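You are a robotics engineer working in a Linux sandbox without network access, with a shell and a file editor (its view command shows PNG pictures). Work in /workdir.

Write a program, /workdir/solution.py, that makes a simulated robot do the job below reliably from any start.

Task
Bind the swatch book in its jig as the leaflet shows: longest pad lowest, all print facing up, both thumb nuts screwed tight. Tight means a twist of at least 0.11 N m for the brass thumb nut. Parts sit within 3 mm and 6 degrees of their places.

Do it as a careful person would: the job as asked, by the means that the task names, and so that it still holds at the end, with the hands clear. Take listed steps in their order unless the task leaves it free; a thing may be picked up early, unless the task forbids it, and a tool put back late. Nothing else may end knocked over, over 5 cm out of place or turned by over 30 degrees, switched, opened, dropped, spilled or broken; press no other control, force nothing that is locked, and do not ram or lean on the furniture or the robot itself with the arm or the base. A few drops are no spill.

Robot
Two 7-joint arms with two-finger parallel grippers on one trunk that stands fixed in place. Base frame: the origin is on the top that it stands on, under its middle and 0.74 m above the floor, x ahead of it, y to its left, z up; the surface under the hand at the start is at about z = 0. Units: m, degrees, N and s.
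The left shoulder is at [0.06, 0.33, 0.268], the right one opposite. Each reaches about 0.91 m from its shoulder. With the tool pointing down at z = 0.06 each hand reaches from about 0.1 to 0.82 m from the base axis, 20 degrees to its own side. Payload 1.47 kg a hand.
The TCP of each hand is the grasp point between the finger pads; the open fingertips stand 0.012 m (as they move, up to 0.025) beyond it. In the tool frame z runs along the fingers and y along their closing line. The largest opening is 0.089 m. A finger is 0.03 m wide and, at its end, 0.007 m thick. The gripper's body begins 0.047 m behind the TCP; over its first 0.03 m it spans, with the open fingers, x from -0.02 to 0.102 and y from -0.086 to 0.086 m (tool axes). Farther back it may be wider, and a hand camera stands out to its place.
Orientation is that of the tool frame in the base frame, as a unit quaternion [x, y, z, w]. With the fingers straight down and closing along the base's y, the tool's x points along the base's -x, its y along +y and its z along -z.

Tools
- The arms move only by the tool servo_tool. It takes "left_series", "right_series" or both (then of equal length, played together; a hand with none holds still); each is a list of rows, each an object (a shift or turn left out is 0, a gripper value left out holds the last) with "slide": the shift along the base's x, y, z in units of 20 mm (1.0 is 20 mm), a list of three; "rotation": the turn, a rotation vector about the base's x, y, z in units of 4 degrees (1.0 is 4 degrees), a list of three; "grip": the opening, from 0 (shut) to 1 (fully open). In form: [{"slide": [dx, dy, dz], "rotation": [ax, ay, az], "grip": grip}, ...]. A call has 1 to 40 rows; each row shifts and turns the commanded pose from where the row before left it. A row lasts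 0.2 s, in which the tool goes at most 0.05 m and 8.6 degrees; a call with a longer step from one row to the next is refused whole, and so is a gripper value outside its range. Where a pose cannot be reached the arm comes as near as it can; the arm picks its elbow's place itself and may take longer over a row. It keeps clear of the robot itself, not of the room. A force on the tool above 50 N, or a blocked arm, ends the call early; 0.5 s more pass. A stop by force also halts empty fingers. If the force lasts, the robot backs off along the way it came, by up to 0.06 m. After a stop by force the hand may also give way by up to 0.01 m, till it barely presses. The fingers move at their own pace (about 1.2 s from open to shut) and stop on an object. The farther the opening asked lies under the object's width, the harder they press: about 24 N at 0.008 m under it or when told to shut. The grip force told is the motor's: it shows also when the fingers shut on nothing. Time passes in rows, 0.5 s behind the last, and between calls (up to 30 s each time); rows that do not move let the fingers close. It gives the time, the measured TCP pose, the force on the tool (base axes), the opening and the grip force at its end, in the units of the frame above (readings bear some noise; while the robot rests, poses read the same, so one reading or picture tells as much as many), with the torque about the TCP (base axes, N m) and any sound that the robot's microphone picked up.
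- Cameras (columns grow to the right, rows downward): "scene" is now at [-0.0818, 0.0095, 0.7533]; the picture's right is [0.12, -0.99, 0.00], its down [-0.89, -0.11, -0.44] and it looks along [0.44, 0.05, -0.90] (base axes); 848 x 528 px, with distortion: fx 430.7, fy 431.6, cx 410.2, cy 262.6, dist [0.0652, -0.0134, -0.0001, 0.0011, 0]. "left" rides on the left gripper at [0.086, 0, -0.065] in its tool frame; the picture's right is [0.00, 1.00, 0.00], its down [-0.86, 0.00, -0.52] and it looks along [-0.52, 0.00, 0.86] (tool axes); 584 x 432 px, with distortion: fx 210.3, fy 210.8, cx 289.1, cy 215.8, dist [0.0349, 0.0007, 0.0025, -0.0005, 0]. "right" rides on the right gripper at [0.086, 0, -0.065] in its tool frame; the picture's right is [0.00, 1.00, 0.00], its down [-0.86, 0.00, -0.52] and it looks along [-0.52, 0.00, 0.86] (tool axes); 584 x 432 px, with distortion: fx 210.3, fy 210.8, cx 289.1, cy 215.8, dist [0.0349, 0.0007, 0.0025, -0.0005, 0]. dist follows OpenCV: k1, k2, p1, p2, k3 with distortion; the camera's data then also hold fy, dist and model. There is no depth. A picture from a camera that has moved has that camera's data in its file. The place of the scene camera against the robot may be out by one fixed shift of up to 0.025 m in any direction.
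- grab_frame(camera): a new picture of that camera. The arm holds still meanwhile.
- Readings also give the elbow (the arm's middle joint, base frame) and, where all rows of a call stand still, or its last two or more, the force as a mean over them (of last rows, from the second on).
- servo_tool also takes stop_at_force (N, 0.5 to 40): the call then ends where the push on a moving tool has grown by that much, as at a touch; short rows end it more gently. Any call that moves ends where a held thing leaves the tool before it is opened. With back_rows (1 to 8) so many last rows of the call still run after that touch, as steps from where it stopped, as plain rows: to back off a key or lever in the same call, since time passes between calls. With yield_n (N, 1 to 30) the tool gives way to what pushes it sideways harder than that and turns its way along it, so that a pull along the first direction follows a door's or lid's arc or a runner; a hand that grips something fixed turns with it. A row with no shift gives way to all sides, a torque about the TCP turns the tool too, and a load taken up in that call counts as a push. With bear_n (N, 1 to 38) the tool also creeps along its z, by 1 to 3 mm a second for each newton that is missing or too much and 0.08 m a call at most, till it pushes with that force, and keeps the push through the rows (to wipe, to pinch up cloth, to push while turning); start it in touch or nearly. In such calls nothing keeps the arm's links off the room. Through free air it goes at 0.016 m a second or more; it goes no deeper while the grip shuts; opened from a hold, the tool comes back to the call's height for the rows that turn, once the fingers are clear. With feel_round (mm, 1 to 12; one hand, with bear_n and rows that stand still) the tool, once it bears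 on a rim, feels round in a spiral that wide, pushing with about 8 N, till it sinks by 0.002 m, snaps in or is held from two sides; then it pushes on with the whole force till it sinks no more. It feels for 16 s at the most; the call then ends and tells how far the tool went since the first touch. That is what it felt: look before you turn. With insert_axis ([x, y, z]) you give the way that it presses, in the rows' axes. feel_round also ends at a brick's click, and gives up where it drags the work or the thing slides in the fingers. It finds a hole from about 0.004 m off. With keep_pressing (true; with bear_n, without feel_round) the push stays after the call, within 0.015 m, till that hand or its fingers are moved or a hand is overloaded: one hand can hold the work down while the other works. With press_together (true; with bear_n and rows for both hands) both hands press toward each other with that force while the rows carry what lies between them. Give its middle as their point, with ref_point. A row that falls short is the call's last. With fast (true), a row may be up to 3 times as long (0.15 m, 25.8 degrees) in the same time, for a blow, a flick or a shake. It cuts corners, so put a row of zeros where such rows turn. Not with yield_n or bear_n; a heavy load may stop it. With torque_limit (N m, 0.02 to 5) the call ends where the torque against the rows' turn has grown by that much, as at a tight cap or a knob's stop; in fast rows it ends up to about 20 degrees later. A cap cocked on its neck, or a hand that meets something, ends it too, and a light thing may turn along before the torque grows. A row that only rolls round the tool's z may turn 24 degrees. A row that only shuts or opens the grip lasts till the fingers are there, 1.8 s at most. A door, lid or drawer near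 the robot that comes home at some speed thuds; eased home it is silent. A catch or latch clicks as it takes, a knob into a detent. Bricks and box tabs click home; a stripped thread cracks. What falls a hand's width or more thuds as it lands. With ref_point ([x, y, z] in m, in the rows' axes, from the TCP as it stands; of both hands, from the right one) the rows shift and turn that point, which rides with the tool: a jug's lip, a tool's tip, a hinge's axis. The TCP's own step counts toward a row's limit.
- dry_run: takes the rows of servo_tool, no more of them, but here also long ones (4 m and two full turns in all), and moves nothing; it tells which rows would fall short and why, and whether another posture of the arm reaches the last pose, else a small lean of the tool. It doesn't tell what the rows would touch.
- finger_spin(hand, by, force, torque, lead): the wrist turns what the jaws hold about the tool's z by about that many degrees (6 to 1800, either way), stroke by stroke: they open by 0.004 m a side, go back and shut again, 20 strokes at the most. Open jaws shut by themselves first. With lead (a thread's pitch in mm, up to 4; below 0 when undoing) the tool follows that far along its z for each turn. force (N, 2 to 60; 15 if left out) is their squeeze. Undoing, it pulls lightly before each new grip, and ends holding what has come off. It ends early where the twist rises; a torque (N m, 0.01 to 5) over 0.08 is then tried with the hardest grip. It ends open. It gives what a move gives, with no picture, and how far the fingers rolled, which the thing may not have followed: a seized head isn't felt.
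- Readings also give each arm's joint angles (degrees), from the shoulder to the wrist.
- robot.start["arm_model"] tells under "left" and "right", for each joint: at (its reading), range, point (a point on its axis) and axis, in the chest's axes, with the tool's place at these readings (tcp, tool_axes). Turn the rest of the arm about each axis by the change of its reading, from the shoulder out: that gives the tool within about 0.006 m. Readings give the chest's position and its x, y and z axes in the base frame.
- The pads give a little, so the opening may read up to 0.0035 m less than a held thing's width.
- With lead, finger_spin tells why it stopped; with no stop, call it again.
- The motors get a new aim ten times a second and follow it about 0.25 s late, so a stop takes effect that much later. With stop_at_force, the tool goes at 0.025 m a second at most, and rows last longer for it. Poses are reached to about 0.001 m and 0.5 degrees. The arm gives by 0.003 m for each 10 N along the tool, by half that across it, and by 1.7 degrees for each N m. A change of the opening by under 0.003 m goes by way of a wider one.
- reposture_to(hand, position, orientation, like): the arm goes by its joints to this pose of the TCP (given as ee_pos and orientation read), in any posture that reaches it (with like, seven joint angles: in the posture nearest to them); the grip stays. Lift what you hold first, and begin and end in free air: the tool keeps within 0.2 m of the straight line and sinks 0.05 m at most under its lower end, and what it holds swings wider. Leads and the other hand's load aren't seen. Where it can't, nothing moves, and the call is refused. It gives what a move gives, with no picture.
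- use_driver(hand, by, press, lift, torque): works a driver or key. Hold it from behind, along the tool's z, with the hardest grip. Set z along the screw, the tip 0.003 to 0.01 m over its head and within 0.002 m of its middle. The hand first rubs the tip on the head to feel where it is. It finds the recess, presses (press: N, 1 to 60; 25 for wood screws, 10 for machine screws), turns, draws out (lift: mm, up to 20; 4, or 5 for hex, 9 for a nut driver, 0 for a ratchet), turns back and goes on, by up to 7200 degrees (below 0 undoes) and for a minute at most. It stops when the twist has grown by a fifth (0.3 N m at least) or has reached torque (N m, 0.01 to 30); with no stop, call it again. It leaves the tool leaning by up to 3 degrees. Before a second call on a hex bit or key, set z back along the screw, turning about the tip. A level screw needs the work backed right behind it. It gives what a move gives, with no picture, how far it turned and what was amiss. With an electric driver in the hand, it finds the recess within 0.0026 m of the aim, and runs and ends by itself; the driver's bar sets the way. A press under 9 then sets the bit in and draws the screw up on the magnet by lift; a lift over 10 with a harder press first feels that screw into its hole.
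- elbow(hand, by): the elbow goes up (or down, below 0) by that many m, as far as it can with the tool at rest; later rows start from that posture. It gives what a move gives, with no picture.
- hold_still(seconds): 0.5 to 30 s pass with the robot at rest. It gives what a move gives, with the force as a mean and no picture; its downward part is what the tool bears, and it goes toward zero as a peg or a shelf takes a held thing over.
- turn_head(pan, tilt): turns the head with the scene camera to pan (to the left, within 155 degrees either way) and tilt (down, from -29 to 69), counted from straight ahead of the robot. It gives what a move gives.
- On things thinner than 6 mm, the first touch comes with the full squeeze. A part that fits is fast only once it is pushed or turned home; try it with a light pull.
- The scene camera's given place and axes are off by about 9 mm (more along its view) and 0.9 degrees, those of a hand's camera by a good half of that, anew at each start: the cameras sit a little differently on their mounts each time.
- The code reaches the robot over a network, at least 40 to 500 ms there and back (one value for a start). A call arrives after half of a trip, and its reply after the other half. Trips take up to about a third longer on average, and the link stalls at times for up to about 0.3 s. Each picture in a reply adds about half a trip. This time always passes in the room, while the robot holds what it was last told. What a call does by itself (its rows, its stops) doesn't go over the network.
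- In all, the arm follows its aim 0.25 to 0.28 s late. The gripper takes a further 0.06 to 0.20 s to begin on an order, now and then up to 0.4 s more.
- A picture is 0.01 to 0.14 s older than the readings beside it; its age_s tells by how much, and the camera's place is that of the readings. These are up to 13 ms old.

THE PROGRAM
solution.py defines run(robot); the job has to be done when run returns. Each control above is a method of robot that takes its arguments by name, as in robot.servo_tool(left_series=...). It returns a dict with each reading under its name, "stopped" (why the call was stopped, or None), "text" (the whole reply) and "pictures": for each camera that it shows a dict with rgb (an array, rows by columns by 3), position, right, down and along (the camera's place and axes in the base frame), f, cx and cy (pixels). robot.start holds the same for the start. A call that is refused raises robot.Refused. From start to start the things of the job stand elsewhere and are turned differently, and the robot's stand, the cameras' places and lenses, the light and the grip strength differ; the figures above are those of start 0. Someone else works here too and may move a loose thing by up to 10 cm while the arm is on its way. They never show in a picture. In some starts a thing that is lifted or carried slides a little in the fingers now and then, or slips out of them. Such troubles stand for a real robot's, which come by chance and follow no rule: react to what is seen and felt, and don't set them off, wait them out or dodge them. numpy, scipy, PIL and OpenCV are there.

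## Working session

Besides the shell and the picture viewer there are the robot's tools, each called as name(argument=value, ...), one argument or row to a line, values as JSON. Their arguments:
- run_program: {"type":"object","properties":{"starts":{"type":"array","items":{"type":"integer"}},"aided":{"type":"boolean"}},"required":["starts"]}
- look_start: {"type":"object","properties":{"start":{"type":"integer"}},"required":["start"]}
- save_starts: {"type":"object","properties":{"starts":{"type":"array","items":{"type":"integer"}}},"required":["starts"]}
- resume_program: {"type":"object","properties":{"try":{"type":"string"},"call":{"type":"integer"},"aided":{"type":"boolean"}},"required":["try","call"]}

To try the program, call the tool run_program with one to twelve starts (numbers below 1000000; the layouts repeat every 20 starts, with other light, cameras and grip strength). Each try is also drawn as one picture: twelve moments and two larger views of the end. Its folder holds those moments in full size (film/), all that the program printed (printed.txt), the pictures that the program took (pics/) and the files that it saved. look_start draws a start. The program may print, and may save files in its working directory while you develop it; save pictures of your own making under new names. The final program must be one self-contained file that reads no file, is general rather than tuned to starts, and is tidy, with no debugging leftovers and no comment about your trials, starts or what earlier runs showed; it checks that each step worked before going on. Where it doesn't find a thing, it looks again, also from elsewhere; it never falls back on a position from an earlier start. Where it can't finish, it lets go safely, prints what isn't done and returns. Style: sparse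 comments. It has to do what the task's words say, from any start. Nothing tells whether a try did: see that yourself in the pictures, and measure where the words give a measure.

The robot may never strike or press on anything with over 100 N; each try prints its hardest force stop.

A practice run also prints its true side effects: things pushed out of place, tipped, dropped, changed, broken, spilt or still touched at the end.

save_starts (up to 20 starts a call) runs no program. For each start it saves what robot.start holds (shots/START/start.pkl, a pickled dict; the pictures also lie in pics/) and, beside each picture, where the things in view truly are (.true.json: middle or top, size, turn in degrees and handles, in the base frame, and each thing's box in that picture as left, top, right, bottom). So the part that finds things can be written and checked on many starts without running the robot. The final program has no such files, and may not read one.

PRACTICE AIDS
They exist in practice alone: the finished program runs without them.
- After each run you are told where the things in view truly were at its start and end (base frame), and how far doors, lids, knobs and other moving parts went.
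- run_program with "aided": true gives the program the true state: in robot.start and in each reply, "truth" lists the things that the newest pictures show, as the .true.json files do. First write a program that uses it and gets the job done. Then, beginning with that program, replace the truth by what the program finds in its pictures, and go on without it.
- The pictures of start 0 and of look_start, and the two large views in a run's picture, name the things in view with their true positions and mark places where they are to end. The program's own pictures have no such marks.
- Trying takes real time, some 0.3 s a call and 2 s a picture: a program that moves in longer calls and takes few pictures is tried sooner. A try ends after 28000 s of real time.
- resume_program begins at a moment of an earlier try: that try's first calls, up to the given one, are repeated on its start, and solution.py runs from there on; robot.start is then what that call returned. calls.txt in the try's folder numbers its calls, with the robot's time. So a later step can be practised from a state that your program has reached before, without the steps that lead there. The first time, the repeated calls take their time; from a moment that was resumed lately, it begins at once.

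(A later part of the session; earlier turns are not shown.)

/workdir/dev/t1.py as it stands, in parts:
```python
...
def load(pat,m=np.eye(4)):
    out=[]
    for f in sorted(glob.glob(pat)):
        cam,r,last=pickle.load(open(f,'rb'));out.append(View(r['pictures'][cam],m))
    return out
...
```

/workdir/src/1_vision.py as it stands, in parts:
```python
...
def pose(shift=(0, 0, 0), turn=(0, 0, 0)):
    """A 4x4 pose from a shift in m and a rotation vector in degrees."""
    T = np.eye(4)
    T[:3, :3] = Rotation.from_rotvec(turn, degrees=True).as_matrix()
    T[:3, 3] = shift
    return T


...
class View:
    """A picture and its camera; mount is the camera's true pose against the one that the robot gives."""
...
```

```bash
cd /workdir; cat dev/base.py; cat dev/t1.py; cat dev/mont.py; cat solution.py | tail -60
```

```text
import numpy as np, cv2, pickle, time
from scipy.spatial.transform import Rotation as Rot
np.set_printoptions(suppress=True, linewidth=200)
DOWN = np.diag([-1.0, 1.0, -1.0])
def rz(a): return Rot.from_euler('z', a, degrees=True).as_matrix()
def ry(a): return Rot.from_euler('y', a, degrees=True).as_matrix()
def rx(a): return Rot.from_euler('x', a, degrees=True).as_matrix()
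class B:
    def __init__(s, robot):
        s.r = robot; s.last = robot.start; s.n = 0
        s.cmd = {h: s.pose(h) for h in ('left', 'right')}
    def pose(s, h):
        return np.array(s.last[h + '_ee_pos']), Rot.from_quat(s.last[h + '_orientation']).as_matrix()
    def go(s, h, p, R=None, grip=None, step=0.03, quiet=False, tail=0, **kw):
        p0, R0 = s.cmd[h]; p = np.array(p, float)
        R = R0 if R is None else R
        d = np.array(p) - p0; w = Rot.from_matrix(R @ R0.T).as_rotvec(degrees=True)
        n = int(min(40 - tail, max(1, np.ceil(np.linalg.norm(d) / step), np.ceil(np.linalg.norm(w) / 8))))
        row = {'slide': list(d / n / 0.02), 'rotation': list(w / n / 4)}
        if grip is not None: row['grip'] = grip
        s.last = s.r.servo_tool(**{h + '_series': [row] * n + [{}] * tail}, **kw)
        p1, R1 = s.pose(h)
        s.cmd[h] = (p, R) if not s.last['stopped'] else (p1, R1)
        if not quiet: print(h, 'go', np.round(p, 4), 'd', np.round(d * 1000, 1), 'err', np.round((p1 - p) * 1000, 1), np.round(Rot.from_matrix(R1 @ R.T).as_rotvec(degrees=True), 2), s.last[h + '_joint angles'], s.last[h + '_contact_force'], s.last['stopped'] or '')
    def grip(s, h, g):
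        s.last = s.r.servo_tool(**{h + '_series': [{'grip': g}]})
        print('grip', g, s.last[h + '_finger_gap'], s.last[h + '_grasp_force'], s.last[h + '_contact_force'], s.last[h + '_ee_pos'])
    def shot(s, cam, name):
        r = s.r.grab_frame(camera=cam)
        pickle.dump((cam, r, s.last), open(name + '.pkl', 'wb'))
        cv2.imwrite(name + '.png', r['pictures'][cam]['rgb'][..., ::-1])
        return r
    def dry(s, h, way):
        p0, R0 = s.cmd[h]; rows = []
        for p, R in way:
            rows.append({'slide': list((np.array(p) - p0) / 0.02), 'rotation': list(Rot.from_matrix(R @ R0.T).as_rotvec(degrees=True) / 4)})
            p0, R0 = np.array(p), R
        return s.r.dry_run(**{h + '_series': rows})['text']
def tool(psi, lean=0): return rz(psi) @ np.diag([1., -1, -1]) @ ry(lean)
def post(b, h, p, psi, j3=0):
    s = 1 if h == 'left' else -1
    az = np.degrees(np.arctan2(p[1] - s * .33, p[0] - .06))
    like = [-s * az, 0, j3, 130, 0, 50, s * ((psi - az + 180) % 360 - 180)]
    b.last = b.r.reposture_to(hand=h, position=list(p), orientation=list(Rot.from_matrix(tool(psi)).as_quat()), like=[float(v) for v in like])
    b.cmd[h] = b.pose(h)
    print('post', h, p, psi, np.round(like), b.last[h + '_joint angles'], b.last[h + '_elbow'], b.last['time_s'], b.last['stopped'])
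def code(t):
    if t.startswith('every'): return 'OK  '
    rows = t.split('row ', 1)[1].split(' (')[0]
    return ('P' if 'another posture' in t else '-') + ('b' if 'body' in t else 'o' if 'other arm' in t else 's' if 'stretched' in t else 'j') + rows[0] + ' '
import pickle,glob,time,json
exec(open('src/1_vision.py').read())
np.set_printoptions(suppress=True,linewidth=200,precision=2)
def load(pat,m=np.eye(4)):
    out=[]
    for f in sorted(glob.glob(pat)):
        cam,r,last=pickle.load(open(f,'rb'));out.append(View(r['pictures'][cam],m))
    return out
def show(n,F): print(n,F.pose[:3,3]*1e3,turn_of(np.linalg.inv(level(0,0,0,round(yaw_of(F.pose))))@F.pose),round(yaw_of(F.pose)),{k:round(v,2) for k,v in F.support.items()},F.mount[:3,3]*1e3,turn_of(F.mount))
if __name__=='__main__':
    Y=load('runs/004_start0/yel*.pkl');yp=PLATES[3]
    T0=level(.329,-.184,.0165,109)@pose(-middle_of(yp))
    t=time.time();F=fit(Y,lambda v,T,r:plate_edges(v,T,yp,r),T0,[.005,.005,.0001,.05,.05,3],[10,6,4,2.5,2,1.5],True);show('yel',F);print(time.time()-t)
    J0=level(.31,.159,.011,90)
    for idx in [range(12),[0,1,2,3,7],[0,1,3,6,7],[0,3,4,6],[0,2,5,7]]:
        V=load('runs/004_start0/cal*.pkl');V=[V[i] for i in idx]
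        G=fit(V,jig_edges,J0,[.005,.005,.0001,.05,.05,3],[10,6,4,2.5,2,1.5],True);show('jig',G)
    for m in (F.mount,):
      for v in load('runs/004_start0/cal*.pkl',m):
        H=fit([v],lambda v,T,r:[e for e in jig_edges(v,T,r) if e.group=='posts'],J0,[.005,.005,.00001,.005,.005,3],[4,2.5,2,1.5])
        K=fit([v],lambda v,T,r:[e for e in jig_edges(v,T,r) if e.group!='posts'],J0,[.005,.005,.00001,.005,.005,3],[4,2.5,2,1.5])
        print(H.pose[:2,3]*1e3,round(yaw_of(H.pose),2),H.support,K.pose[:2,3]*1e3,round(yaw_of(K.pose),2),{k:round(v,2) for k,v in K.support.items()})
    for v in load('runs/004_start0/pur*.pkl',F.mount):
        tool=v.given@np.linalg.inv(np.block([[Rotation.from_euler('xyz',[-31.12,0,90],degrees=True).as_matrix(),np.array([[.086],[0],[-.065]])],[np.zeros((1,3)),np.ones((1,1))]]))
        T0=tool@pose((.086,0,.0176),(180,0,0))
        if tool[2,3]>0.095: T0=level(.244,-.213,.0165,109)@pose(-middle_of(PLATES[0]))
        H=fit([v],lambda v,T,r:plate_edges(v,T,PLATES[0],r),T0,[.005,.005,.003,2,3,3],[10,6,4,2.5,2,1.5])
        I=pose((0,0,0),(180,0,0))@np.linalg.inv(tool)@H.pose
        print('inhand',I[:3,3]*1e3,turn_of(I),'world',H.pose[:3,3]*1e3,{k:round(v,2) for k,v in H.support.items()})
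import sys,cv2,numpy as np
def mont(out,ims,cols=2,sc=1.0):
    ims=[cv2.imread(i) if isinstance(i,str) else i for i in ims]
    ims=[cv2.resize(i,None,fx=sc,fy=sc,interpolation=cv2.INTER_CUBIC if sc>1 else cv2.INTER_AREA) for i in ims]
    H=max(i.shape[0] for i in ims);W=max(i.shape[1] for i in ims)
    rows=-(-len(ims)//cols)
    o=np.zeros((rows*H,cols*W,3),np.uint8)
    for k,i in enumerate(ims):
        if i.ndim==2:i=np.dstack([i]*3)
        o[k//cols*H:k//cols*H+i.shape[0],k%cols*W:k%cols*W+i.shape[1]]=i
    cv2.imwrite(out,o)
if __name__=='__main__':
    mont(sys.argv[1],sys.argv[4:],int(sys.argv[2]),float(sys.argv[3]))
        print('grip', g, s.last[h + '_finger_gap'], s.last[h + '_grasp_force'], s.last[h + '_contact_force'], s.last[h + '_ee_pos'])
    def shot(s, cam, name):
        r = s.r.grab_frame(camera=cam)
        pickle.dump((cam, r, s.last), open(name + '.pkl', 'wb'))
        cv2.imwrite(name + '.png', r['pictures'][cam]['rgb'][..., ::-1])
        return r
    def dry(s, h, way):
        p0, R0 = s.cmd[h]; rows = []
        for p, R in way:
            rows.append({'slide': list((np.array(p) - p0) / 0.02), 'rotation': list(Rot.from_matrix(R @ R0.T).as_rotvec(degrees=True) / 4)})
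            p0, R0 = np.array(p), R
        return s.r.dry_run(**{h + '_series': rows})['text']
def tool(psi, lean=0): return rz(psi) @ np.diag([1., -1, -1]) @ ry(lean)
def post(b, h, p, psi, j3=0):
    s = 1 if h == 'left' else -1
    az = np.degrees(np.arctan2(p[1] - s * .33, p[0] - .06))
    like = [-s * az, 0, j3, 130, 0, 50, s * ((psi - az + 180) % 360 - 180)]
    b.last = b.r.reposture_to(hand=h, position=list(p), orientation=list(Rot.from_matrix(tool(psi)).as_quat()), like=[float(v) for v in like])
    b.cmd[h] = b.pose(h)
    print('post', h, p, psi, np.round(like), b.last[h + '_joint angles'], b.last[h + '_elbow'], b.last['time_s'], b.last['stopped'])
def code(t):
    if t.startswith('every'): return 'OK  '
    rows = t.split('row ', 1)[1].split(' (')[0]
    return ('P' if 'another posture' in t else '-') + ('b' if 'body' in t else 'o' if 'other arm' in t else 's' if 'stretched' in t else 'j') + rows[0] + ' '
def run(robot):
    b = B(robot)
    for h in ('left', 'right'): b.grip(h, 0.77)
    post(b, 'left', [0.20, 0.72, 0.30], 70)
    h = 'right'
    x, y, a, L = .164, -.355, -88, .109
    for flip, sg in ((0, -1), (180, 1)):
        post(b, h, [0.36, -0.33, 0.14], 90 - flip)
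        for roll in (0, 8):
            for lean in (25, 35, 45, 55, 65):
                out = ''
                for off in (0, .01, .02, .03, .04, .048):
                    R = ry(roll) @ tool(a + 180 - flip, lean)
                    tip = np.array([x, y, 0.007]) + rz(a + 180)[:, 0] * off * sg
                    p = tip - R @ [-0.015, 0, 0.0217]
                    out += code(b.dry(h, [([p[0] + .1, p[1], .09], R), (p + [0, 0, .03], R), (p, R)]))
                print(h, 'flip', flip, 'roll', roll, 'lean', lean, out)
    post(b, h, [0.36, -0.1, 0.2], 180)
    b.grip(h, 0.65)
    post(b, 'left', [0.345, 0.06, 0.17], 90)
    b.shot('left', 'side0')
    b.go('left', [0.35, 0.02, 0.2], tool(90, -25))
    b.shot('left', 'side1')
    post(b, 'left', [0.20, 0.72, 0.30], 70)
    b.grip(h, 0)
    R = tool(180, 40)
    b.go(h, [0.30, -0.355, 0.12], R)
    tip = np.array([x + 0.005, y, 0.03]); p = tip - R @ [-0.015, 0, 0.0245]
    print(b.dry(h, [(p, R), (p - [0, 0, 0.015], R)]))
    b.go(h, p, R)
    b.shot(h, 'drag0')
    b.go(h, p - [0, 0, 0.02], R, step=0.002, stop_at_force=3)
    b.last = robot.servo_tool(right_series=[{'slide': [0.2, 0, 0]}] * 12, bear_n=3)
    print(b.last['text']); b.cmd[h] = b.pose(h)
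    b.go(h, b.cmd[h][0] + [0, 0, 0.05])
    b.shot(h, 'drag1')
```

View /workdir/start0/pics/000_scene.png

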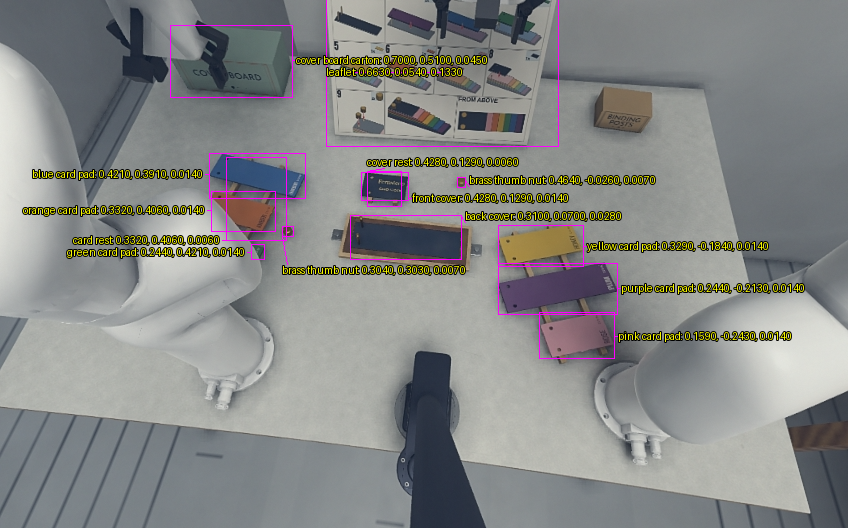

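```bash
cd /workdir; python3 - <<'E'
import pickle,numpy as np
L=pickle.load(open('dev/layouts.pkl','rb'))
for s in sorted(L):
    o=f'{s:2d} '
    for n,(x,y,a) in L[s].items():
        r=min(np.hypot(x-.06,y-.33),np.hypot(x-.06,y+.33))
        o+=f'{n[:3]}({x:.2f},{y:.2f},{a:.0f}|{r:.2f}) '
    print(o)
E
cat dev/hard.txt | head -40; cat shots/0/pics/000_scene.true.json | head -60; nproc
```

```text
 0 bac(0.31,0.07,-90|0.36) blu(0.42,0.39,-99|0.37) nut(0.30,0.30,-125|0.25) nut(0.46,-0.03,-40|0.51) car(0.33,0.41,-99|0.28) cov(0.70,0.51,-88|0.66) cov(0.43,0.13,-90|0.42) fro(0.43,0.13,-90|0.42) gre(0.24,0.42,-99|0.21) lea(0.66,0.05,-87|0.66) ora(0.33,0.41,-99|0.28) pin(0.16,-0.24,-71|0.13) pur(0.24,-0.21,-71|0.22) yel(0.33,-0.18,-71|0.31) 
 1 bac(0.26,0.02,-90|0.37) blu(0.37,0.27,-99|0.32) nut(0.19,0.04,143|0.32) nut(0.36,0.44,137|0.32) car(0.28,0.28,-99|0.23) cov(0.65,0.46,-88|0.60) cov(0.40,-0.02,-116|0.46) fro(0.40,-0.02,-116|0.46) gre(0.19,0.30,-99|0.14) lea(0.60,-0.04,-88|0.61) ora(0.28,0.28,-99|0.23) pin(0.21,-0.30,-100|0.15) pur(0.29,-0.31,-100|0.24) yel(0.38,-0.33,-100|0.32) 
 2 bac(0.31,-0.08,-90|0.35) blu(0.45,0.11,-118|0.45) nut(0.15,-0.10,150|0.25) nut(0.19,0.01,-76|0.34) car(0.37,0.16,-118|0.36) cov(0.46,-0.11,-60|0.46) fro(0.46,-0.11,-60|0.46) gre(0.29,0.20,-118|0.27) lea(0.66,-0.17,-89|0.62) ora(0.37,0.16,-118|0.36) pin(0.28,-0.31,-119|0.22) pur(0.35,-0.36,-119|0.30) yel(0.43,-0.40,-119|0.38) 
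 3 bac(0.31,0.07,-90|0.36) blu(0.38,0.30,-93|0.32) nut(0.44,0.09,-78|0.45) nut(0.50,0.13,-31|0.49) car(0.29,0.31,-93|0.23) cov(0.70,0.51,-88|0.66) cov(0.47,-0.01,-64|0.52) fro(0.47,-0.01,-64|0.52) gre(0.20,0.31,-93|0.14) lea(0.67,0.15,-90|0.63) ora(0.29,0.31,-93|0.23) pin(0.15,-0.18,-89|0.18) pur(0.24,-0.18,-89|0.24) yel(0.34,-0.18,-89|0.31) 
 4 bac(0.31,0.02,-90|0.40) blu(0.36,0.28,-118|0.31) nut(0.50,0.12,-41|0.49) nut(0.51,-0.00,134|0.56) car(0.42,-0.30,-77|0.36) cov(0.70,0.46,-88|0.65) cov(0.44,-0.03,-111|0.48) fro(0.44,-0.03,-111|0.48) gre(0.21,0.37,-118|0.15) lea(0.66,0.03,-90|0.66) ora(0.28,0.33,-118|0.23) pin(0.33,-0.32,-77|0.27) pur(0.42,-0.30,-77|0.36) yel(0.51,-0.28,-77|0.45) 
 5 bac(0.31,0.07,-90|0.36) blu(0.37,0.37,-78|0.32) nut(0.33,-0.13,130|0.33) nut(0.38,-0.04,151|0.43) car(0.45,-0.24,-94|0.40) cov(0.47,0.02,-97|0.51) fro(0.47,0.02,-97|0.51) gre(0.20,0.33,-78|0.14) lea(0.65,0.11,-96|0.63) ora(0.29,0.35,-78|0.23) pin(0.36,-0.23,-94|0.32) pur(0.45,-0.24,-94|0.40) yel(0.54,-0.24,-94|0.49) 
 6 bac(0.31,-0.13,-90|0.32) bin(0.68,-0.56,-95|0.66) blu(0.33,0.18,-76|0.31) nut(0.18,-0.22,-143|0.17) nut(0.23,-0.04,166|0.34) car(0.32,-0.46,-77|0.29) cov(0.70,0.31,-88|0.64) cov(0.42,-0.14,-103|0.41) fro(0.42,-0.14,-103|0.41) gre(0.16,0.14,-76|0.22) lea(0.63,-0.23,-98|0.58) ora(0.25,0.16,-76|0.25) pur(0.32,-0.46,-77|0.29) yel(0.40,-0.44,-77|0.36) pin(0.23,-0.48,-77|0.23) 
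 7 bac(0.31,-0.03,-90|0.39) blu(0.40,0.21,-113|0.36) nut(0.22,0.05,54|0.32) nut(0.48,0.38,174|0.43) car(0.32,0.25,-113|0.27) cov(0.70,0.41,-88|0.64) cov(0.42,-0.08,-78|0.44) fro(0.42,-0.08,-78|0.44) gre(0.24,0.28,-113|0.18) lea(0.61,-0.03,-90|0.62) ora(0.32,0.25,-113|0.27) pin(0.19,-0.26,-107|0.14) pur(0.27,-0.29,-107|0.22) yel(0.36,-0.32,-107|0.30) 
 8 bac(0.31,-0.03,-90|0.39) blu(0.41,0.28,-93|0.36) nut(0.17,-0.12,-32|0.23) nut(0.21,-0.13,-4|0.25) car(0.32,0.29,-93|0.27) cov(0.44,-0.01,-96|0.50) fro(0.44,-0.01,-96|0.50) gre(0.23,0.29,-93|0.18) lea(0.61,0.04,-93|0.63) ora(0.32,0.29,-93|0.27) pin(0.23,-0.28,-117|0.17) pur(0.30,-0.32,-117|0.25) yel(0.39,-0.36,-117|0.33) 
 9 bac(0.26,-0.18,-90|0.25) blu(0.27,0.09,-110|0.32) nut(0.17,-0.17,-80|0.20) nut(0.37,0.14,113|0.36) car(0.31,-0.46,-106|0.28) cov(0.65,0.26,-88|0.59) cov(0.42,-0.27,-68|0.37) fro(0.42,-0.27,-68|0.37) gre(0.10,0.15,-110|0.19) lea(0.61,-0.23,-86|0.55) ora(0.18,0.12,-110|0.25) pin(0.22,-0.43,-106|0.19) pur(0.31,-0.46,-106|0.28) yel(0.40,-0.48,-106|0.37) 
10 bac(0.31,0.02,-90|0.40) blu(0.49,0.32,-82|0.43) nut(0.16,0.09,93|0.26) nut(0.39,0.14,-52|0.38) car(0.40,-0.25,-78|0.35) cov(0.70,0.46,-88|0.65) cov(0.47,0.06,-62|0.49) fro(0.47,0.06,-62|0.49) gre(0.31,0.30,-82|0.25) lea(0.67,-0.09,-89|0.65) ora(0.40,0.31,-82|0.34) pin(0.31,-0.27,-78|0.26) pur(0.40,-0.25,-78|0.35) yel(0.49,-0.23,-78|0.44) 
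11 bac(0.31,0.07,-90|0.36) blu(0.54,0.35,-106|0.48) nut(0.22,-0.04,-77|0.33) nut(0.47,0.18,14|0.44) car(0.45,0.38,-106|0.40) cov(0.70,0.51,-88|0.66) cov(0.43,0.08,-67|0.44) fro(0.43,0.08,-67|0.44) gre(0.37,0.40,-106|0.32) lea(0.66,-0.01,-88|0.68) ora(0.45,0.38,-106|0.40) pin(0.27,-0.24,-77|0.23) pur(0.36,-0.22,-77|0.32) yel(0.45,-0.20,-77|0.41) 
12 bac(0.31,-0.03,-90|0.39) blu(0.43,0.28,-109|0.38) nut(0.17,-0.01,71|0.34) nut(0.39,-0.04,-22|0.44) car(0.35,0.31,-109|0.29) cov(0.70,0.41,-88|0.64) cov(0.47,-0.04,-96|0.50) fro(0.47,-0.04,-96|0.50) gre(0.26,0.34,-109|0.20) lea(0.63,-0.09,-93|0.62) ora(0.35,0.31,-109|0.29) pin(0.24,-0.33,-103|0.18) pur(0.33,-0.35,-103|0.27) yel(0.41,-0.37,-103|0.36) 
13 bac(0.31,-0.13,-90|0.32) blu(0.41,0.19,-82|0.38) nut(0.35,-0.30,-139|0.30) nut(0.50,-0.03,61|0.53) car(0.33,0.18,-82|0.31) cov(0.43,-0.16,-71|0.41) fro(0.43,-0.16,-71|0.41) gre(0.24,0.16,-82|0.24) lea(0.66,-0.05,-92|0.67) ora(0.33,0.18,-82|0.31) pin(0.16,-0.48,-83|0.18) pur(0.24,-0.47,-83|0.23) yel(0.34,-0.46,-83|0.30) 
14 bac(0.31,-0.23,-90|0.27) blu(0.36,0.03,-112|0.42) nut(0.39,-0.15,131|0.37) nut(0.46,-0.17,-98|0.43) car(0.28,0.07,-112|0.34) cov(0.70,0.21,-88|0.65) cov(0.47,-0.26,-91|0.42) fro(0.47,-0.26,-91|0.42) gre(0.19,0.10,-112|0.27) lea(0.64,-0.26,-91|0.58) ora(0.28,0.07,-112|0.34) pin(0.15,-0.50,-118|0.19) pur(0.23,-0.54,-118|0.27) yel(0.31,-0.58,-118|0.36) 
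15 bac(0.26,0.07,-90|0.33) blu(0.44,0.38,-85|0.38) nut(0.18,0.19,109|0.18) nut(0.33,0.22,179|0.29) car(0.35,0.37,-85|0.29) cov(0.65,0.51,-88|0.62) cov(0.38,0.10,-94|0.39) fro(0.38,0.10,-94|0.39) gre(0.26,0.36,-85|0.20) lea(0.60,0.05,-94|0.61) ora(0.35,0.37,-85|0.29) pin(0.17,-0.24,-69|0.14) pur(0.26,-0.21,-69|0.23) yel(0.34,-0.17,-69|0.32) 
16 bac(0.31,-0.08,-90|0.35) blu(0.40,0.22,-78|0.35) nut(0.12,-0.01,-81|0.33) nut(0.41,-0.20,115|0.37) car(0.36,-0.39,-86|0.31) cov(0.70,0.36,-88|0.64) cov(0.44,-0.07,-118|0.46) fro(0.44,-0.07,-118|0.46) gre(0.22,0.18,-78|0.22) lea(0.63,-0.21,-85|0.58) ora(0.31,0.20,-78|0.28) pin(0.27,-0.39,-86|0.22) pur(0.36,-0.39,-86|0.31) yel(0.45,-0.38,-86|0.39) 
17 bac(0.31,0.02,-90|0.40) blu(0.48,0.27,-110|0.42) nut(0.16,0.16,98|0.20) nut(0.48,0.13,139|0.46) car(0.39,0.30,-110|0.33) cov(0.47,0.01,-74|0.52) fro(0.47,0.01,-74|0.52) gre(0.31,0.34,-110|0.25) lea(0.65,-0.01,-90|0.67) ora(0.39,0.30,-110|0.33) pin(0.20,-0.29,-97|0.14) pur(0.28,-0.30,-97|0.23) yel(0.37,-0.31,-97|0.31) 
18 bac(0.31,-0.03,-90|0.39) blu(0.37,0.30,-86|0.31) nut(0.19,-0.05,110|0.31) nut(0.55,0.18,166|0.51) car(0.28,0.30,-86|0.22) cov(0.70,0.41,-88|0.64) cov(0.44,-0.04,-58|0.47) fro(0.44,-0.04,-58|0.47) gre(0.19,0.29,-86|0.14) lea(0.65,-0.12,-93|0.62) ora(0.28,0.30,-86|0.22) pin(0.16,-0.35,-88|0.11) pur(0.25,-0.35,-88|0.20) yel(0.34,-0.35,-88|0.28) 
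19 bac(0.31,-0.03,-90|0.39) blu(0.45,0.27,-108|0.39) nut(0.40,0.00,170|0.48) nut(0.62,0.23,-20|0.57) car(0.36,0.29,-108|0.30) cov(0.70,0.41,-88|0.64) cov(0.46,-0.12,-108|0.45) fro(0.46,-0.12,-108|0.45) gre(0.27,0.32,-108|0.21) lea(0.61,-0.13,-90|0.59) ora(0.36,0.29,-108|0.30) pin(0.24,-0.39,-57|0.19) pur(0.32,-0.34,-57|0.26) yel(0.39,-0.29,-57|0.34) 
[(0, 'purple', 0.244, -0.213, -71.0), (0, 'green', 0.244, 0.421, -99.0), (0, 'pink', 0.159, -0.243, -71.0), (1, 'green', 0.192, 0.298, -99.0), (1, 'orange', 0.281, 0.285, -99.0), (1, 'pink', 0.206, -0.299, -100.0), (1, 'nut1', 0.192, 0.039, 143.0), (2, 'pink', 0.276, -0.313, -119.0), (2, 'nut1', 0.152, -0.099, 150.0), (2, 'nut2', 0.186, 0.012, -76.0), (3, 'green', 0.196, 0.31, -93.0), (3, 'orange', 0.286, 0.306, -93.0), (3, 'pink', 0.155, -0.181, -89.0), (4, 'green', 0.206, 0.367, -118.0), (4, 'orange', 0.285, 0.325, -118.0), (5, 'green', 0.198, 0.334, -78.0), (5, 'orange', 0.286, 0.352, -78.0), (6, 'green', 0.158, 0.136, -76.0), (6, 'pink', 0.227, -0.481, -77.0), (6, 'nut1', 0.181, -0.217, -143.0), (7, 'purple', 0.273, -0.29, -107.0), (7, 'green', 0.237, 0.281, -113.0), (7, 'pink', 0.187, -0.264, -107.0), (8, 'green', 0.235, 0.292, -93.0), (8, 'pink', 0.226, -0.276, -117.0), (8, 'nut1', 0.172, -0.124, -32.0), (9, 'green', 0.099, 0.148, -110.0), (9, 'pink', 0.222, -0.434, -106.0), (9, 'nut1', 0.168, -0.167, -80.0), (10, 'nut1', 0.163, 0.086, 93.0), (11, 'pink', 0.27, -0.237, -77.0), (12, 'green', 0.264, 0.339, -109.0), (12, 'pink', 0.238, -0.331, -103.0), (12, 'nut1', 0.168, -0.007, 71.0), (13, 'purple', 0.245, -0.466, -83.0), (13, 'pink', 0.156, -0.478, -83.0), (14, 'pink', 0.153, -0.5, -118.0), (15, 'purple', 0.255, -0.207, -69.0), (15, 'green', 0.261, 0.364, -85.0), (15, 'pink', 0.171, -0.24, -69.0), (15, 'nut1', 0.18, 0.193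, 109.0), (16, 'green', 0.22, 0.181, -78.0), (16, 'pink', 0.272, -0.394, -86.0), (16, 'nut1', 0.124, -0.008, -81.0), (17, 'purple', 0.285, -0.298, -97.0), (17, 'pink', 0.196, -0.287, -97.0), (17, 'nut1', 0.164, 0.162, 98.0), (18, 'purple', 0.254, -0.351, -88.0), (18, 'green', 0.189, 0.29, -86.0), (18, 'orange', 0.279, 0.297, -86.0), (18, 'pink', 0.164, -0.355, -88.0), (18, 'nut1', 0.189, -0.051, 110.0), (19, 'green', 0.274, 0.323, -108.0), (19, 'pink', 0.244, -0.393, -57.0)]{"time_s": 0.0, "things": [{"name": "purple card pad", "centre": [0.244, -0.213, 0.014], "size": [0.204, 0.058, 0.004], "yaw": -71.0, "tilt": 0, "foot_top_z": [0.012, 0.017], "box": [498, 263, 617, 314]}, {"name": "blue card pad", "centre": [0.421, 0.391, 0.014], "size": [0.185, 0.058, 0.004], "yaw": -99.0, "tilt": 0, "foot_top_z": [0.012, 0.017], "box": [209, 153, 305, 198]}, {"name": "green card pad", "centre": [0.244, 0.421, 0.014], "size": [0.166, 0.058, 0.004], "yaw": -99.0, "tilt": 0, "foot_top_z": [0.012, 0.017], "box": [251, 244, 264, 259]}, {"name": "yellow card pad", "centre": [0.329, -0.184, 0.014], "size": [0.147, 0.058, 0.004], "yaw": -71.0, "tilt": 0, "foot_top_z": [0.012, 0.017], "box": [498, 225, 583, 266]}, {"name": "orange card pad", "centre": [0.332, 0.406, 0.014], "size": [0.128, 0.058, 0.004], "yaw": -99.0, "tilt": 0, "foot_top_z": [0.012, 0.017], "box": [211, 191, 275, 231]}, {"name": "pink card pad", "centre": [0.159, -0.243, 0.014], "size": [0.109, 0.058, 0.004], "yaw": -71.0, "tilt": 0, "foot_top_z": [0.012, 0.017], "box": [539, 312, 614, 358]}, {"name": "front cover", "centre": [0.428, 0.129, 0.014], "size": [0.09, 0.058, 0.003], "yaw": -90.0, "tilt": 0, "foot_top_z": [0.012, 0.015], "box": [361, 172, 408, 200]}, {"name": "brass thumb nut", "centre": [0.304, 0.303, 0.007], "size":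 [0.017, 0.016, 0.013], "yaw": -125.0, "tilt": 0, "foot_top_z": [0.0, 0.013], "box": [282, 226, 293, 236]}, {"name": "brass thumb nut", "centre": [0.464, -0.026, 0.007], "size": [0.017, 0.016, 0.013], "yaw": -40.0, "tilt": 0, "foot_top_z": [0.0, 0.013], "box": [457, 177, 465, 187]}, {"name": "card rest", "centre": [0.332, 0.406, 0.006], "size": [0.082, 0.26, 0.012], "yaw": -99.0, "tilt": 0, "foot_top_z": [0.0, 0.012], "box": [226, 157, 286, 240]}, {"name": "leaflet", "centre": [0.663, 0.054, 0.133], "size": [0.42, 0.193, 0.265], "yaw": -87.0, "tilt": 0, "foot_top_z": [0.0, 0.265], "box": [326, -7, 558, 146]}, {"name": "cover board carton", "centre": [0.7, 0.51, 0.045], "size": [0.22, 0.1, 0.09], "yaw": -88.0, "tilt": 0, "foot_top_z": [0.0, 0.09], "box": [170, 25, 292, 97]}, {"name": "cover rest", "centre": [0.428, 0.129, 0.006], "size": [0.062, 0.072, 0.012], "yaw": -90.0, "tilt": 0, "foot_top_z": [0.0, 0.012], "box": [367, 171, 401, 206]}, {"name": "back cover", "centre": [0.31, 0.07, 0.028], "size": [0.21, 0.058, 0.04], "yaw": -90.0, "tilt": 0, "foot_top_z": [0.008, 0.048], "box": [350, 215, 461, 259]}]}2
```

```bash
cd /workdir; cat runs/006_start18/printed.txt | head -60; cat runs/006_start18/calls.txt | tail -20; ls v | head -80
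```

```text
grip 0.77 0.0686 0.0 [0.0, -0.2, -0.3] [0.3867, 0.2539, 0.2851]
grip 0.77 0.0687 0.0 [0.9, 0.3, 0.0] [0.3858, -0.0679, 0.346]
post left [0.2, 0.72, 0.3] 70 [-70.   0.   0. 130.   0.  50.  -0.] [-68.0, -12.6, -2.0, 118.5, -0.5, 74.1, 0.1] [0.0529, 0.3187, 0.5626] 6.4 None
post right [0.36, -0.33, 0.14] 90 [  0.   0.   0. 130.   0.  50. -90.] [14.9, -27.7, -15.3, 157.8, -9.4, 49.5, -82.4] [-0.0248, -0.3664, 0.5491] 8.4 None
right flip 0 roll 0 lean 25 -b2 -b2 -b2 -b2 -b2 OK  
right flip 0 roll 0 lean 35 -b2 -b2 -b2 -b2 Pb2 OK  
right flip 0 roll 0 lean 45 -b2 -b2 -b2 -b2 OK  OK  
right flip 0 roll 0 lean 55 -b2 -b2 -b2 -b2 OK  OK  
right flip 0 roll 0 lean 65 -b2 -b2 -b2 -b3 OK  OK  
right flip 0 roll 8 lean 25 -b2 -b2 -b2 -b2 -b2 OK  
right flip 0 roll 8 lean 35 -b2 -b2 -b2 -b2 -b3 OK  
right flip 0 roll 8 lean 45 -b2 -b2 -b2 -b2 OK  OK  
right flip 0 roll 8 lean 55 -b2 -b2 -b2 -b3 OK  OK  
right flip 0 roll 8 lean 65 -b2 -b2 -b2 OK  OK  OK  
post right [0.36, -0.33, 0.14] -90 [  0.   0.   0. 130.   0.  50.  90.] [-15.0, -27.8, 15.4, 157.8, 9.2, 49.4, 82.9] [-0.0247, -0.292, 0.5514] 25.3 None
right flip 180 roll 0 lean 25 -b2 -b2 -b2 -b2 -b2 -b2 
right flip 180 roll 0 lean 35 -b2 -b2 -b2 -b2 -b2 -b2 
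right flip 180 roll 0 lean 45 -b2 -b2 -b2 -b2 -b2 -b2 
right flip 180 roll 0 lean 55 -b2 -b2 -b2 -b2 -b2 -b2 
right flip 180 roll 0 lean 65 -b2 -b2 -b2 -b2 -b2 -b2 
right flip 180 roll 8 lean 25 -b2 -b2 -b2 -b2 -b2 -b2 
right flip 180 roll 8 lean 35 -b2 -b2 -b2 -b2 -b2 -b2 
right flip 180 roll 8 lean 45 -b2 -b2 -b2 -b2 -b2 -b2 
right flip 180 roll 8 lean 55 -b2 -b2 -b2 -b2 -b2 -b2 
right flip 180 roll 8 lean 65 -b2 -b2 -b2 -b2 -b2 -b2 
post right [0.36, -0.1, 0.2] 180 [  37.    0.    0.  130.    0.   50. -143.] [40.1, -15.9, -2.6, 138.2, -0.7, 57.6, -141.7] [0.0383, -0.3494, 0.5635] 43.3 None
grip 0.65 0.0581 0.1 [0.6, -0.2, 0.0] [0.3597, -0.1001, 0.2]
post left [0.345, 0.06, 0.17] 90 [ 43.   0.   0. 130.   0.  50. 133.] [38.8, -10.5, 4.6, 138.4, 0.8, 52.1, 133.0] [0.0549, 0.3278, 0.5657] 48.1 None
left go [0.35 0.02 0.2 ] d [  5.5 -40.   30.8] err [ 1.   0.2 -0.6] [-0.32  0.32 -0.07] [46.8, -16.2, -6.7, 144.5, 28.7, 38.6, 109.5] [-0.1, 0.1, 0.2] 
post left [0.2, 0.72, 0.3] 70 [-70.   0.   0. 130.   0.  50.  -0.] [-68.0, -12.7, -2.1, 118.5, -0.3, 74.1, 0.1] [0.0529, 0.3179, 0.5653] 53.6 None
grip 0 0.0002 21.8 [0.2, 0.9, 0.6] [0.3598, -0.1001, 0.1999]
right go [ 0.3   -0.355  0.12 ] d [ -59.6 -254.6  -80. ] err [ 0.9  0.8 -1. ] [ 0.37 -0.01  0.35] [91.2, -9.2, -94.0, 137.3, -8.8, 82.6, -175.6] [0.3, 0.1, -0.7] 
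every row is in reach
right go [ 0.1733 -0.355   0.0584] d [-126.7    0.   -61.6] err [0.4 0.4 1.5] [ 0.26 -0.12  0.39] [58.6, -31.3, -71.2, 163.4, -29.1, 75.4, -159.2] [-0.1, 0.0, -0.5] 
right go [ 0.1733 -0.355   0.0384] d [  0.   0. -20.] err [-0.5  0.2  6.2] [ 0.26 -0.01  0.39] [62.8, -27.3, -76.1, 163.8, -29.0, 70.8, -160.5] [0.1, 0.0, 1.0] stopped in row 9 (right hand): the force on the tool changed by as much as was asked; the commanded pose now lies on the row's line, as far along as the tool got
time_s: 66.1
left_ee_pos: [0.1995, 0.7198, 0.3005]
left_orientation: [0.819, 0.574, 0.002, 0.0]
left_contact_force: [-0.3, 0.5, 0.1]
left_torque: [0.04, -0.03, 0.03]
left_finger_gap: 0.0686
left_grasp_force: 0.1
left_joint angles: [-68.0, -12.7, -2.1, 118.5, -0.4, 74.1, 0.0]
left_elbow: [0.0527, 0.3176, 0.5622]
right_ee_pos: [0.2196, -0.3544, 0.0447]
right_orientation: [-0.004, 0.939, 0.001, -0.345]
right_contact_force: [-2.6, 1.7, 10.0]
right_torque: [0.05, 0.11, -0.01]
right_finger_gap: 0.0002
right_grasp_force: 21.9
right_joint angles: [82.4, -20.5, -91.1, 155.1, -22.5, 69.2, -164.8]
right_elbow: [0.0976, -0.4416, 0.5415]
right joints allow a turn about the tool's z of: [350.0, -50.0]
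chest position: [-0.0001, 0.0001, 0.268]
chest axes: [[1.0, 0.0, 0.0001], [0.0, 1.0, -0.0001], [-0.0001, 0.0001, 1.0]]
head pan, tilt: [-10.1, 63.8]
right go [ 0.2196 -0.3544  0.0947] d [ 0.  0. 50.] err [-0.1 -1.6 -3.5] [-0.33 -0.58 -0.24] [65.9, -30.5, -72.7, 153.8, -24.9, 81.5, -159.6] [-0.4, -0.8, 0.2] 
122 37.4 s dry_run
123 37.6 s dry_run
124 37.8 s dry_run
125 38.0 s dry_run
126 43.3 s reposture_to
127 44.6 s servo_tool
128 48.1 s reposture_to
129 48.3 s grab_frame
130 50.0 s servo_tool
131 50.2 s grab_frame
132 53.6 s reposture_to
133 55.3 s servo_tool
134 58.2 s servo_tool
135 58.4 s dry_run
136 60.1 s servo_tool
137 60.4 s grab_frame
138 63.0 s servo_tool
139 66.1 s servo_tool
140 67.2 s servo_tool
141 67.4 s grab_frame
a.png
b.png
c.png
sc0.png
sc12.png
sc16.png
sc4.png
sc8.png
```

```bash
cd /workdir; python3 - <<'E'
import pickle,numpy as np
exec(open('src/1_vision.py').read())
np.set_printoptions(suppress=True,linewidth=200,precision=4)
for s in range(0,20,3):
    st=pickle.load(open(f'shots/{s}/start.pkl','rb'))
    for h in ('left','right'):
        v=View(st['pictures'][h]);T=pose(st[h+'_ee_pos']);T[:3,:3]=Rotation.from_quat(st[h+'_orientation']).as_matrix()
        M=np.linalg.inv(T)@v.given
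        print(s,h,M[:3,3],Rotation.from_matrix(M[:3,:3]).as_euler('xyz',degrees=True),v.focal,T[:3,3])
print(st.keys()); print(st['arm_model']['left'].keys() if isinstance(st['arm_model']['left'],dict) else st['arm_model']['left']); print(st['arm_model']['left'])
print({k:(v if k!='rgb' else None) for k,v in st['pictures']['left'].items()})
E
ls runs/006_start18/pics runs/006_start18
```

```text
0 left [ 0.0871 -0.0002 -0.0638] [-31.118    0.0096  89.9671] [210.3 210.8] [0.4402 0.4313 0.2405]
0 right [ 0.0867 -0.0005 -0.0647] [-31.1308  -0.0015  89.9608] [210.3 210.8] [ 0.4627 -0.0119  0.3472]
3 left [ 0.0868  0.0007 -0.0639] [-31.1102   0.0344  90.1267] [210.3 210.8] [0.4907 0.3696 0.2775]
3 right [ 0.0871  0.     -0.0648] [-31.118    0.0252  90.0154] [210.3 210.8] [ 0.462  -0.0285  0.3257]
6 left [ 0.0854  0.0003 -0.0636] [-31.0925  -0.0272  89.9022] [210.3 210.8] [0.5199 0.0615 0.3491]
6 right [ 0.0857  0.0007 -0.0646] [-31.118   -0.0292  89.9215] [210.3 210.8] [ 0.4854 -0.45    0.2664]
9 left [ 0.0867  0.0007 -0.0637] [-31.1131  -0.02    89.9385] [210.3 210.8] [0.4554 0.0814 0.2611]
9 right [ 0.0872  0.0001 -0.0649] [-31.1259  -0.0155  89.9545] [210.3 210.8] [ 0.3671 -0.2819  0.3411]
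12 left [ 0.0861  0.0006 -0.064 ] [-31.0846  -0.0358  90.0504] [210.3 210.8] [0.4217 0.1908 0.275 ]
12 right [ 0.0865  0.0004 -0.0646] [-31.0719  -0.0339  90.0339] [210.3 210.8] [ 0.4379 -0.1499  0.274 ]
15 left [ 0.0862  0.0007 -0.0637] [-31.1259   0.0803  89.9437] [210.3 210.8] [0.3969 0.4151 0.2987]
15 right [ 0.0867  0.0008 -0.0649] [-31.1151   0.0828  89.9451] [210.3 210.8] [0.4624 0.0197 0.328 ]
18 left [ 0.0865  0.0006 -0.064 ] [-31.1371   0.0284  90.0172] [210.3 210.8] [0.3867 0.254  0.2851]
18 right [ 0.0865  0.0002 -0.0646] [-31.1514  -0.017   89.9859] [210.3 210.8] [ 0.3858 -0.0679  0.3461]
dict_keys(['stopped', 'text', 'time_s', 'left_ee_pos', 'left_orientation', 'left_contact_force', 'left_torque', 'left_finger_gap', 'left_grasp_force', 'left_joint angles', 'left_elbow', 'right_ee_pos', 'right_orientation', 'right_contact_force', 'right_torque', 'right_finger_gap', 'right_grasp_force', 'right_joint angles', 'right_elbow', 'chest position', 'chest axes', 'head pan, tilt', 'pictures', 'arm_model'])
dict_keys(['at', 'range', 'point', 'axis', 'slides', 'tcp', 'tool_axes'])
{'at': [79.39, -48.02, -47.36, 131.66, -33.35, 86.02, -133.96], 'range': [[-175.0, 175.0], [-116.0, 118.0], [-175.0, 175.0], [-3.0, 181.0], [-175.0, 175.0], [-95.0, 178.0], [-175.0, 175.0]], 'point': [[0.06, 0.33, 0.0], [0.06, 0.33, 0.0], [0.0199, 0.5441, 0.196], [0.0623, 0.5278, 0.2225], [0.3334, 0.3085, 0.2637], [0.3334, 0.3085, 0.2637], [0.3864, 0.2539, 0.1668]], 'axis': [[0.0, 0.0, -1.0], [0.9829, 0.184, 0.0], [0.1368, -0.7306, -0.6689], [0.5753, 0.6083, -0.5468], [-0.6935, 0.7173, 0.0684], [0.719, 0.695, 0.002], [-0.0021, -0.0007, 1.0]], 'slides': [False, False, False, False, False, False, False], 'tcp': [0.3867, 0.254, 0.017], 'tool_axes': [[-1.0, -0.0012, -0.0021], [-0.0012, 1.0, 0.0007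], [0.0021, 0.0007, -1.0]]}
{'position': array([0.3001, 0.2544, 0.3489]), 'right': array([-0.0017,  1.    ,  0.0005]), 'down': array([0.8549, 0.0012, 0.5188]), 'along': array([ 0.5188,  0.0013, -0.8549]), 'f': 210.3, 'cx': 289.1, 'cy': 215.8, 'fy': 210.8, 'dist': array([ 0.0349,  0.0007,  0.0025, -0.0005,  0.    ]), 'model': 'radial', 'age_s': 0.028, 'rgb': None}
runs/006_start18:
calls.txt
drag0.pkl
drag0.png
drag1.pkl
drag1.png
film
film.png
pics
printed.txt
side0.pkl
side0.png
side1.pkl
side1.png
solution.py

runs/006_start18/pics:
000_left.json
000_left.png
000_right.json
000_right.png
000_scene.json
000_scene.png
136_left.json
136_left.png
139_left.json
139_left.png
147_right.json
147_right.png
152_right.json
152_right.png
```

View /workdir/runs/006_start18/side1.png

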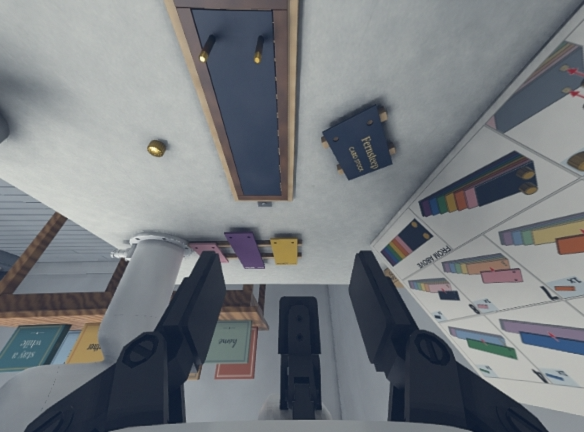

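```bash
cd /workdir; python3 dev/mont.py v/a.png 2 1.3 runs/002_start0/nut0.png runs/002_start0/jig0.png runs/004_start0/pur2.png runs/004_start0/cal03.png; ls runs/002_start0 runs/004_start0 | head -90 | tr '\n' ' '
```

```text
runs/002_start0: calls.txt cov0.pkl cov0.png film film.png jig0.pkl jig0.png jig1.pkl jig1.png jig2.pkl jig2.png jig3.pkl jig3.png leaf0.pkl leaf0.png leaf1.pkl leaf1.png leaf2.pkl leaf2.png nut0.pkl nut0.png pad0.pkl pad0.png pad1.pkl pad1.png pics printed.txt sc.pkl sc.png solution.py  runs/004_start0: cal00.pkl cal00.png cal01.pkl cal01.png cal02.pkl cal02.png cal03.pkl cal03.png cal04.pkl cal04.png cal05.pkl cal05.png cal06.pkl cal06.png cal07.pkl cal07.png cal08.pkl cal08.png cal09.pkl cal09.png cal10.pkl cal10.png cal11.pkl cal11.png calls.txt film film.png pics printed.txt pur0.pkl pur0.png pur1.pkl pur1.png pur2.pkl pur2.png pur3.pkl pur3.png pur4.pkl pur4.png pur5.pkl pur5.png solution.py yel00.pkl yel00.png yel01.pkl yel01.png yel02.pkl yel02.png yel03.pkl yel03.png yel04.pkl yel04.png yel05.pkl yel05.png 
```

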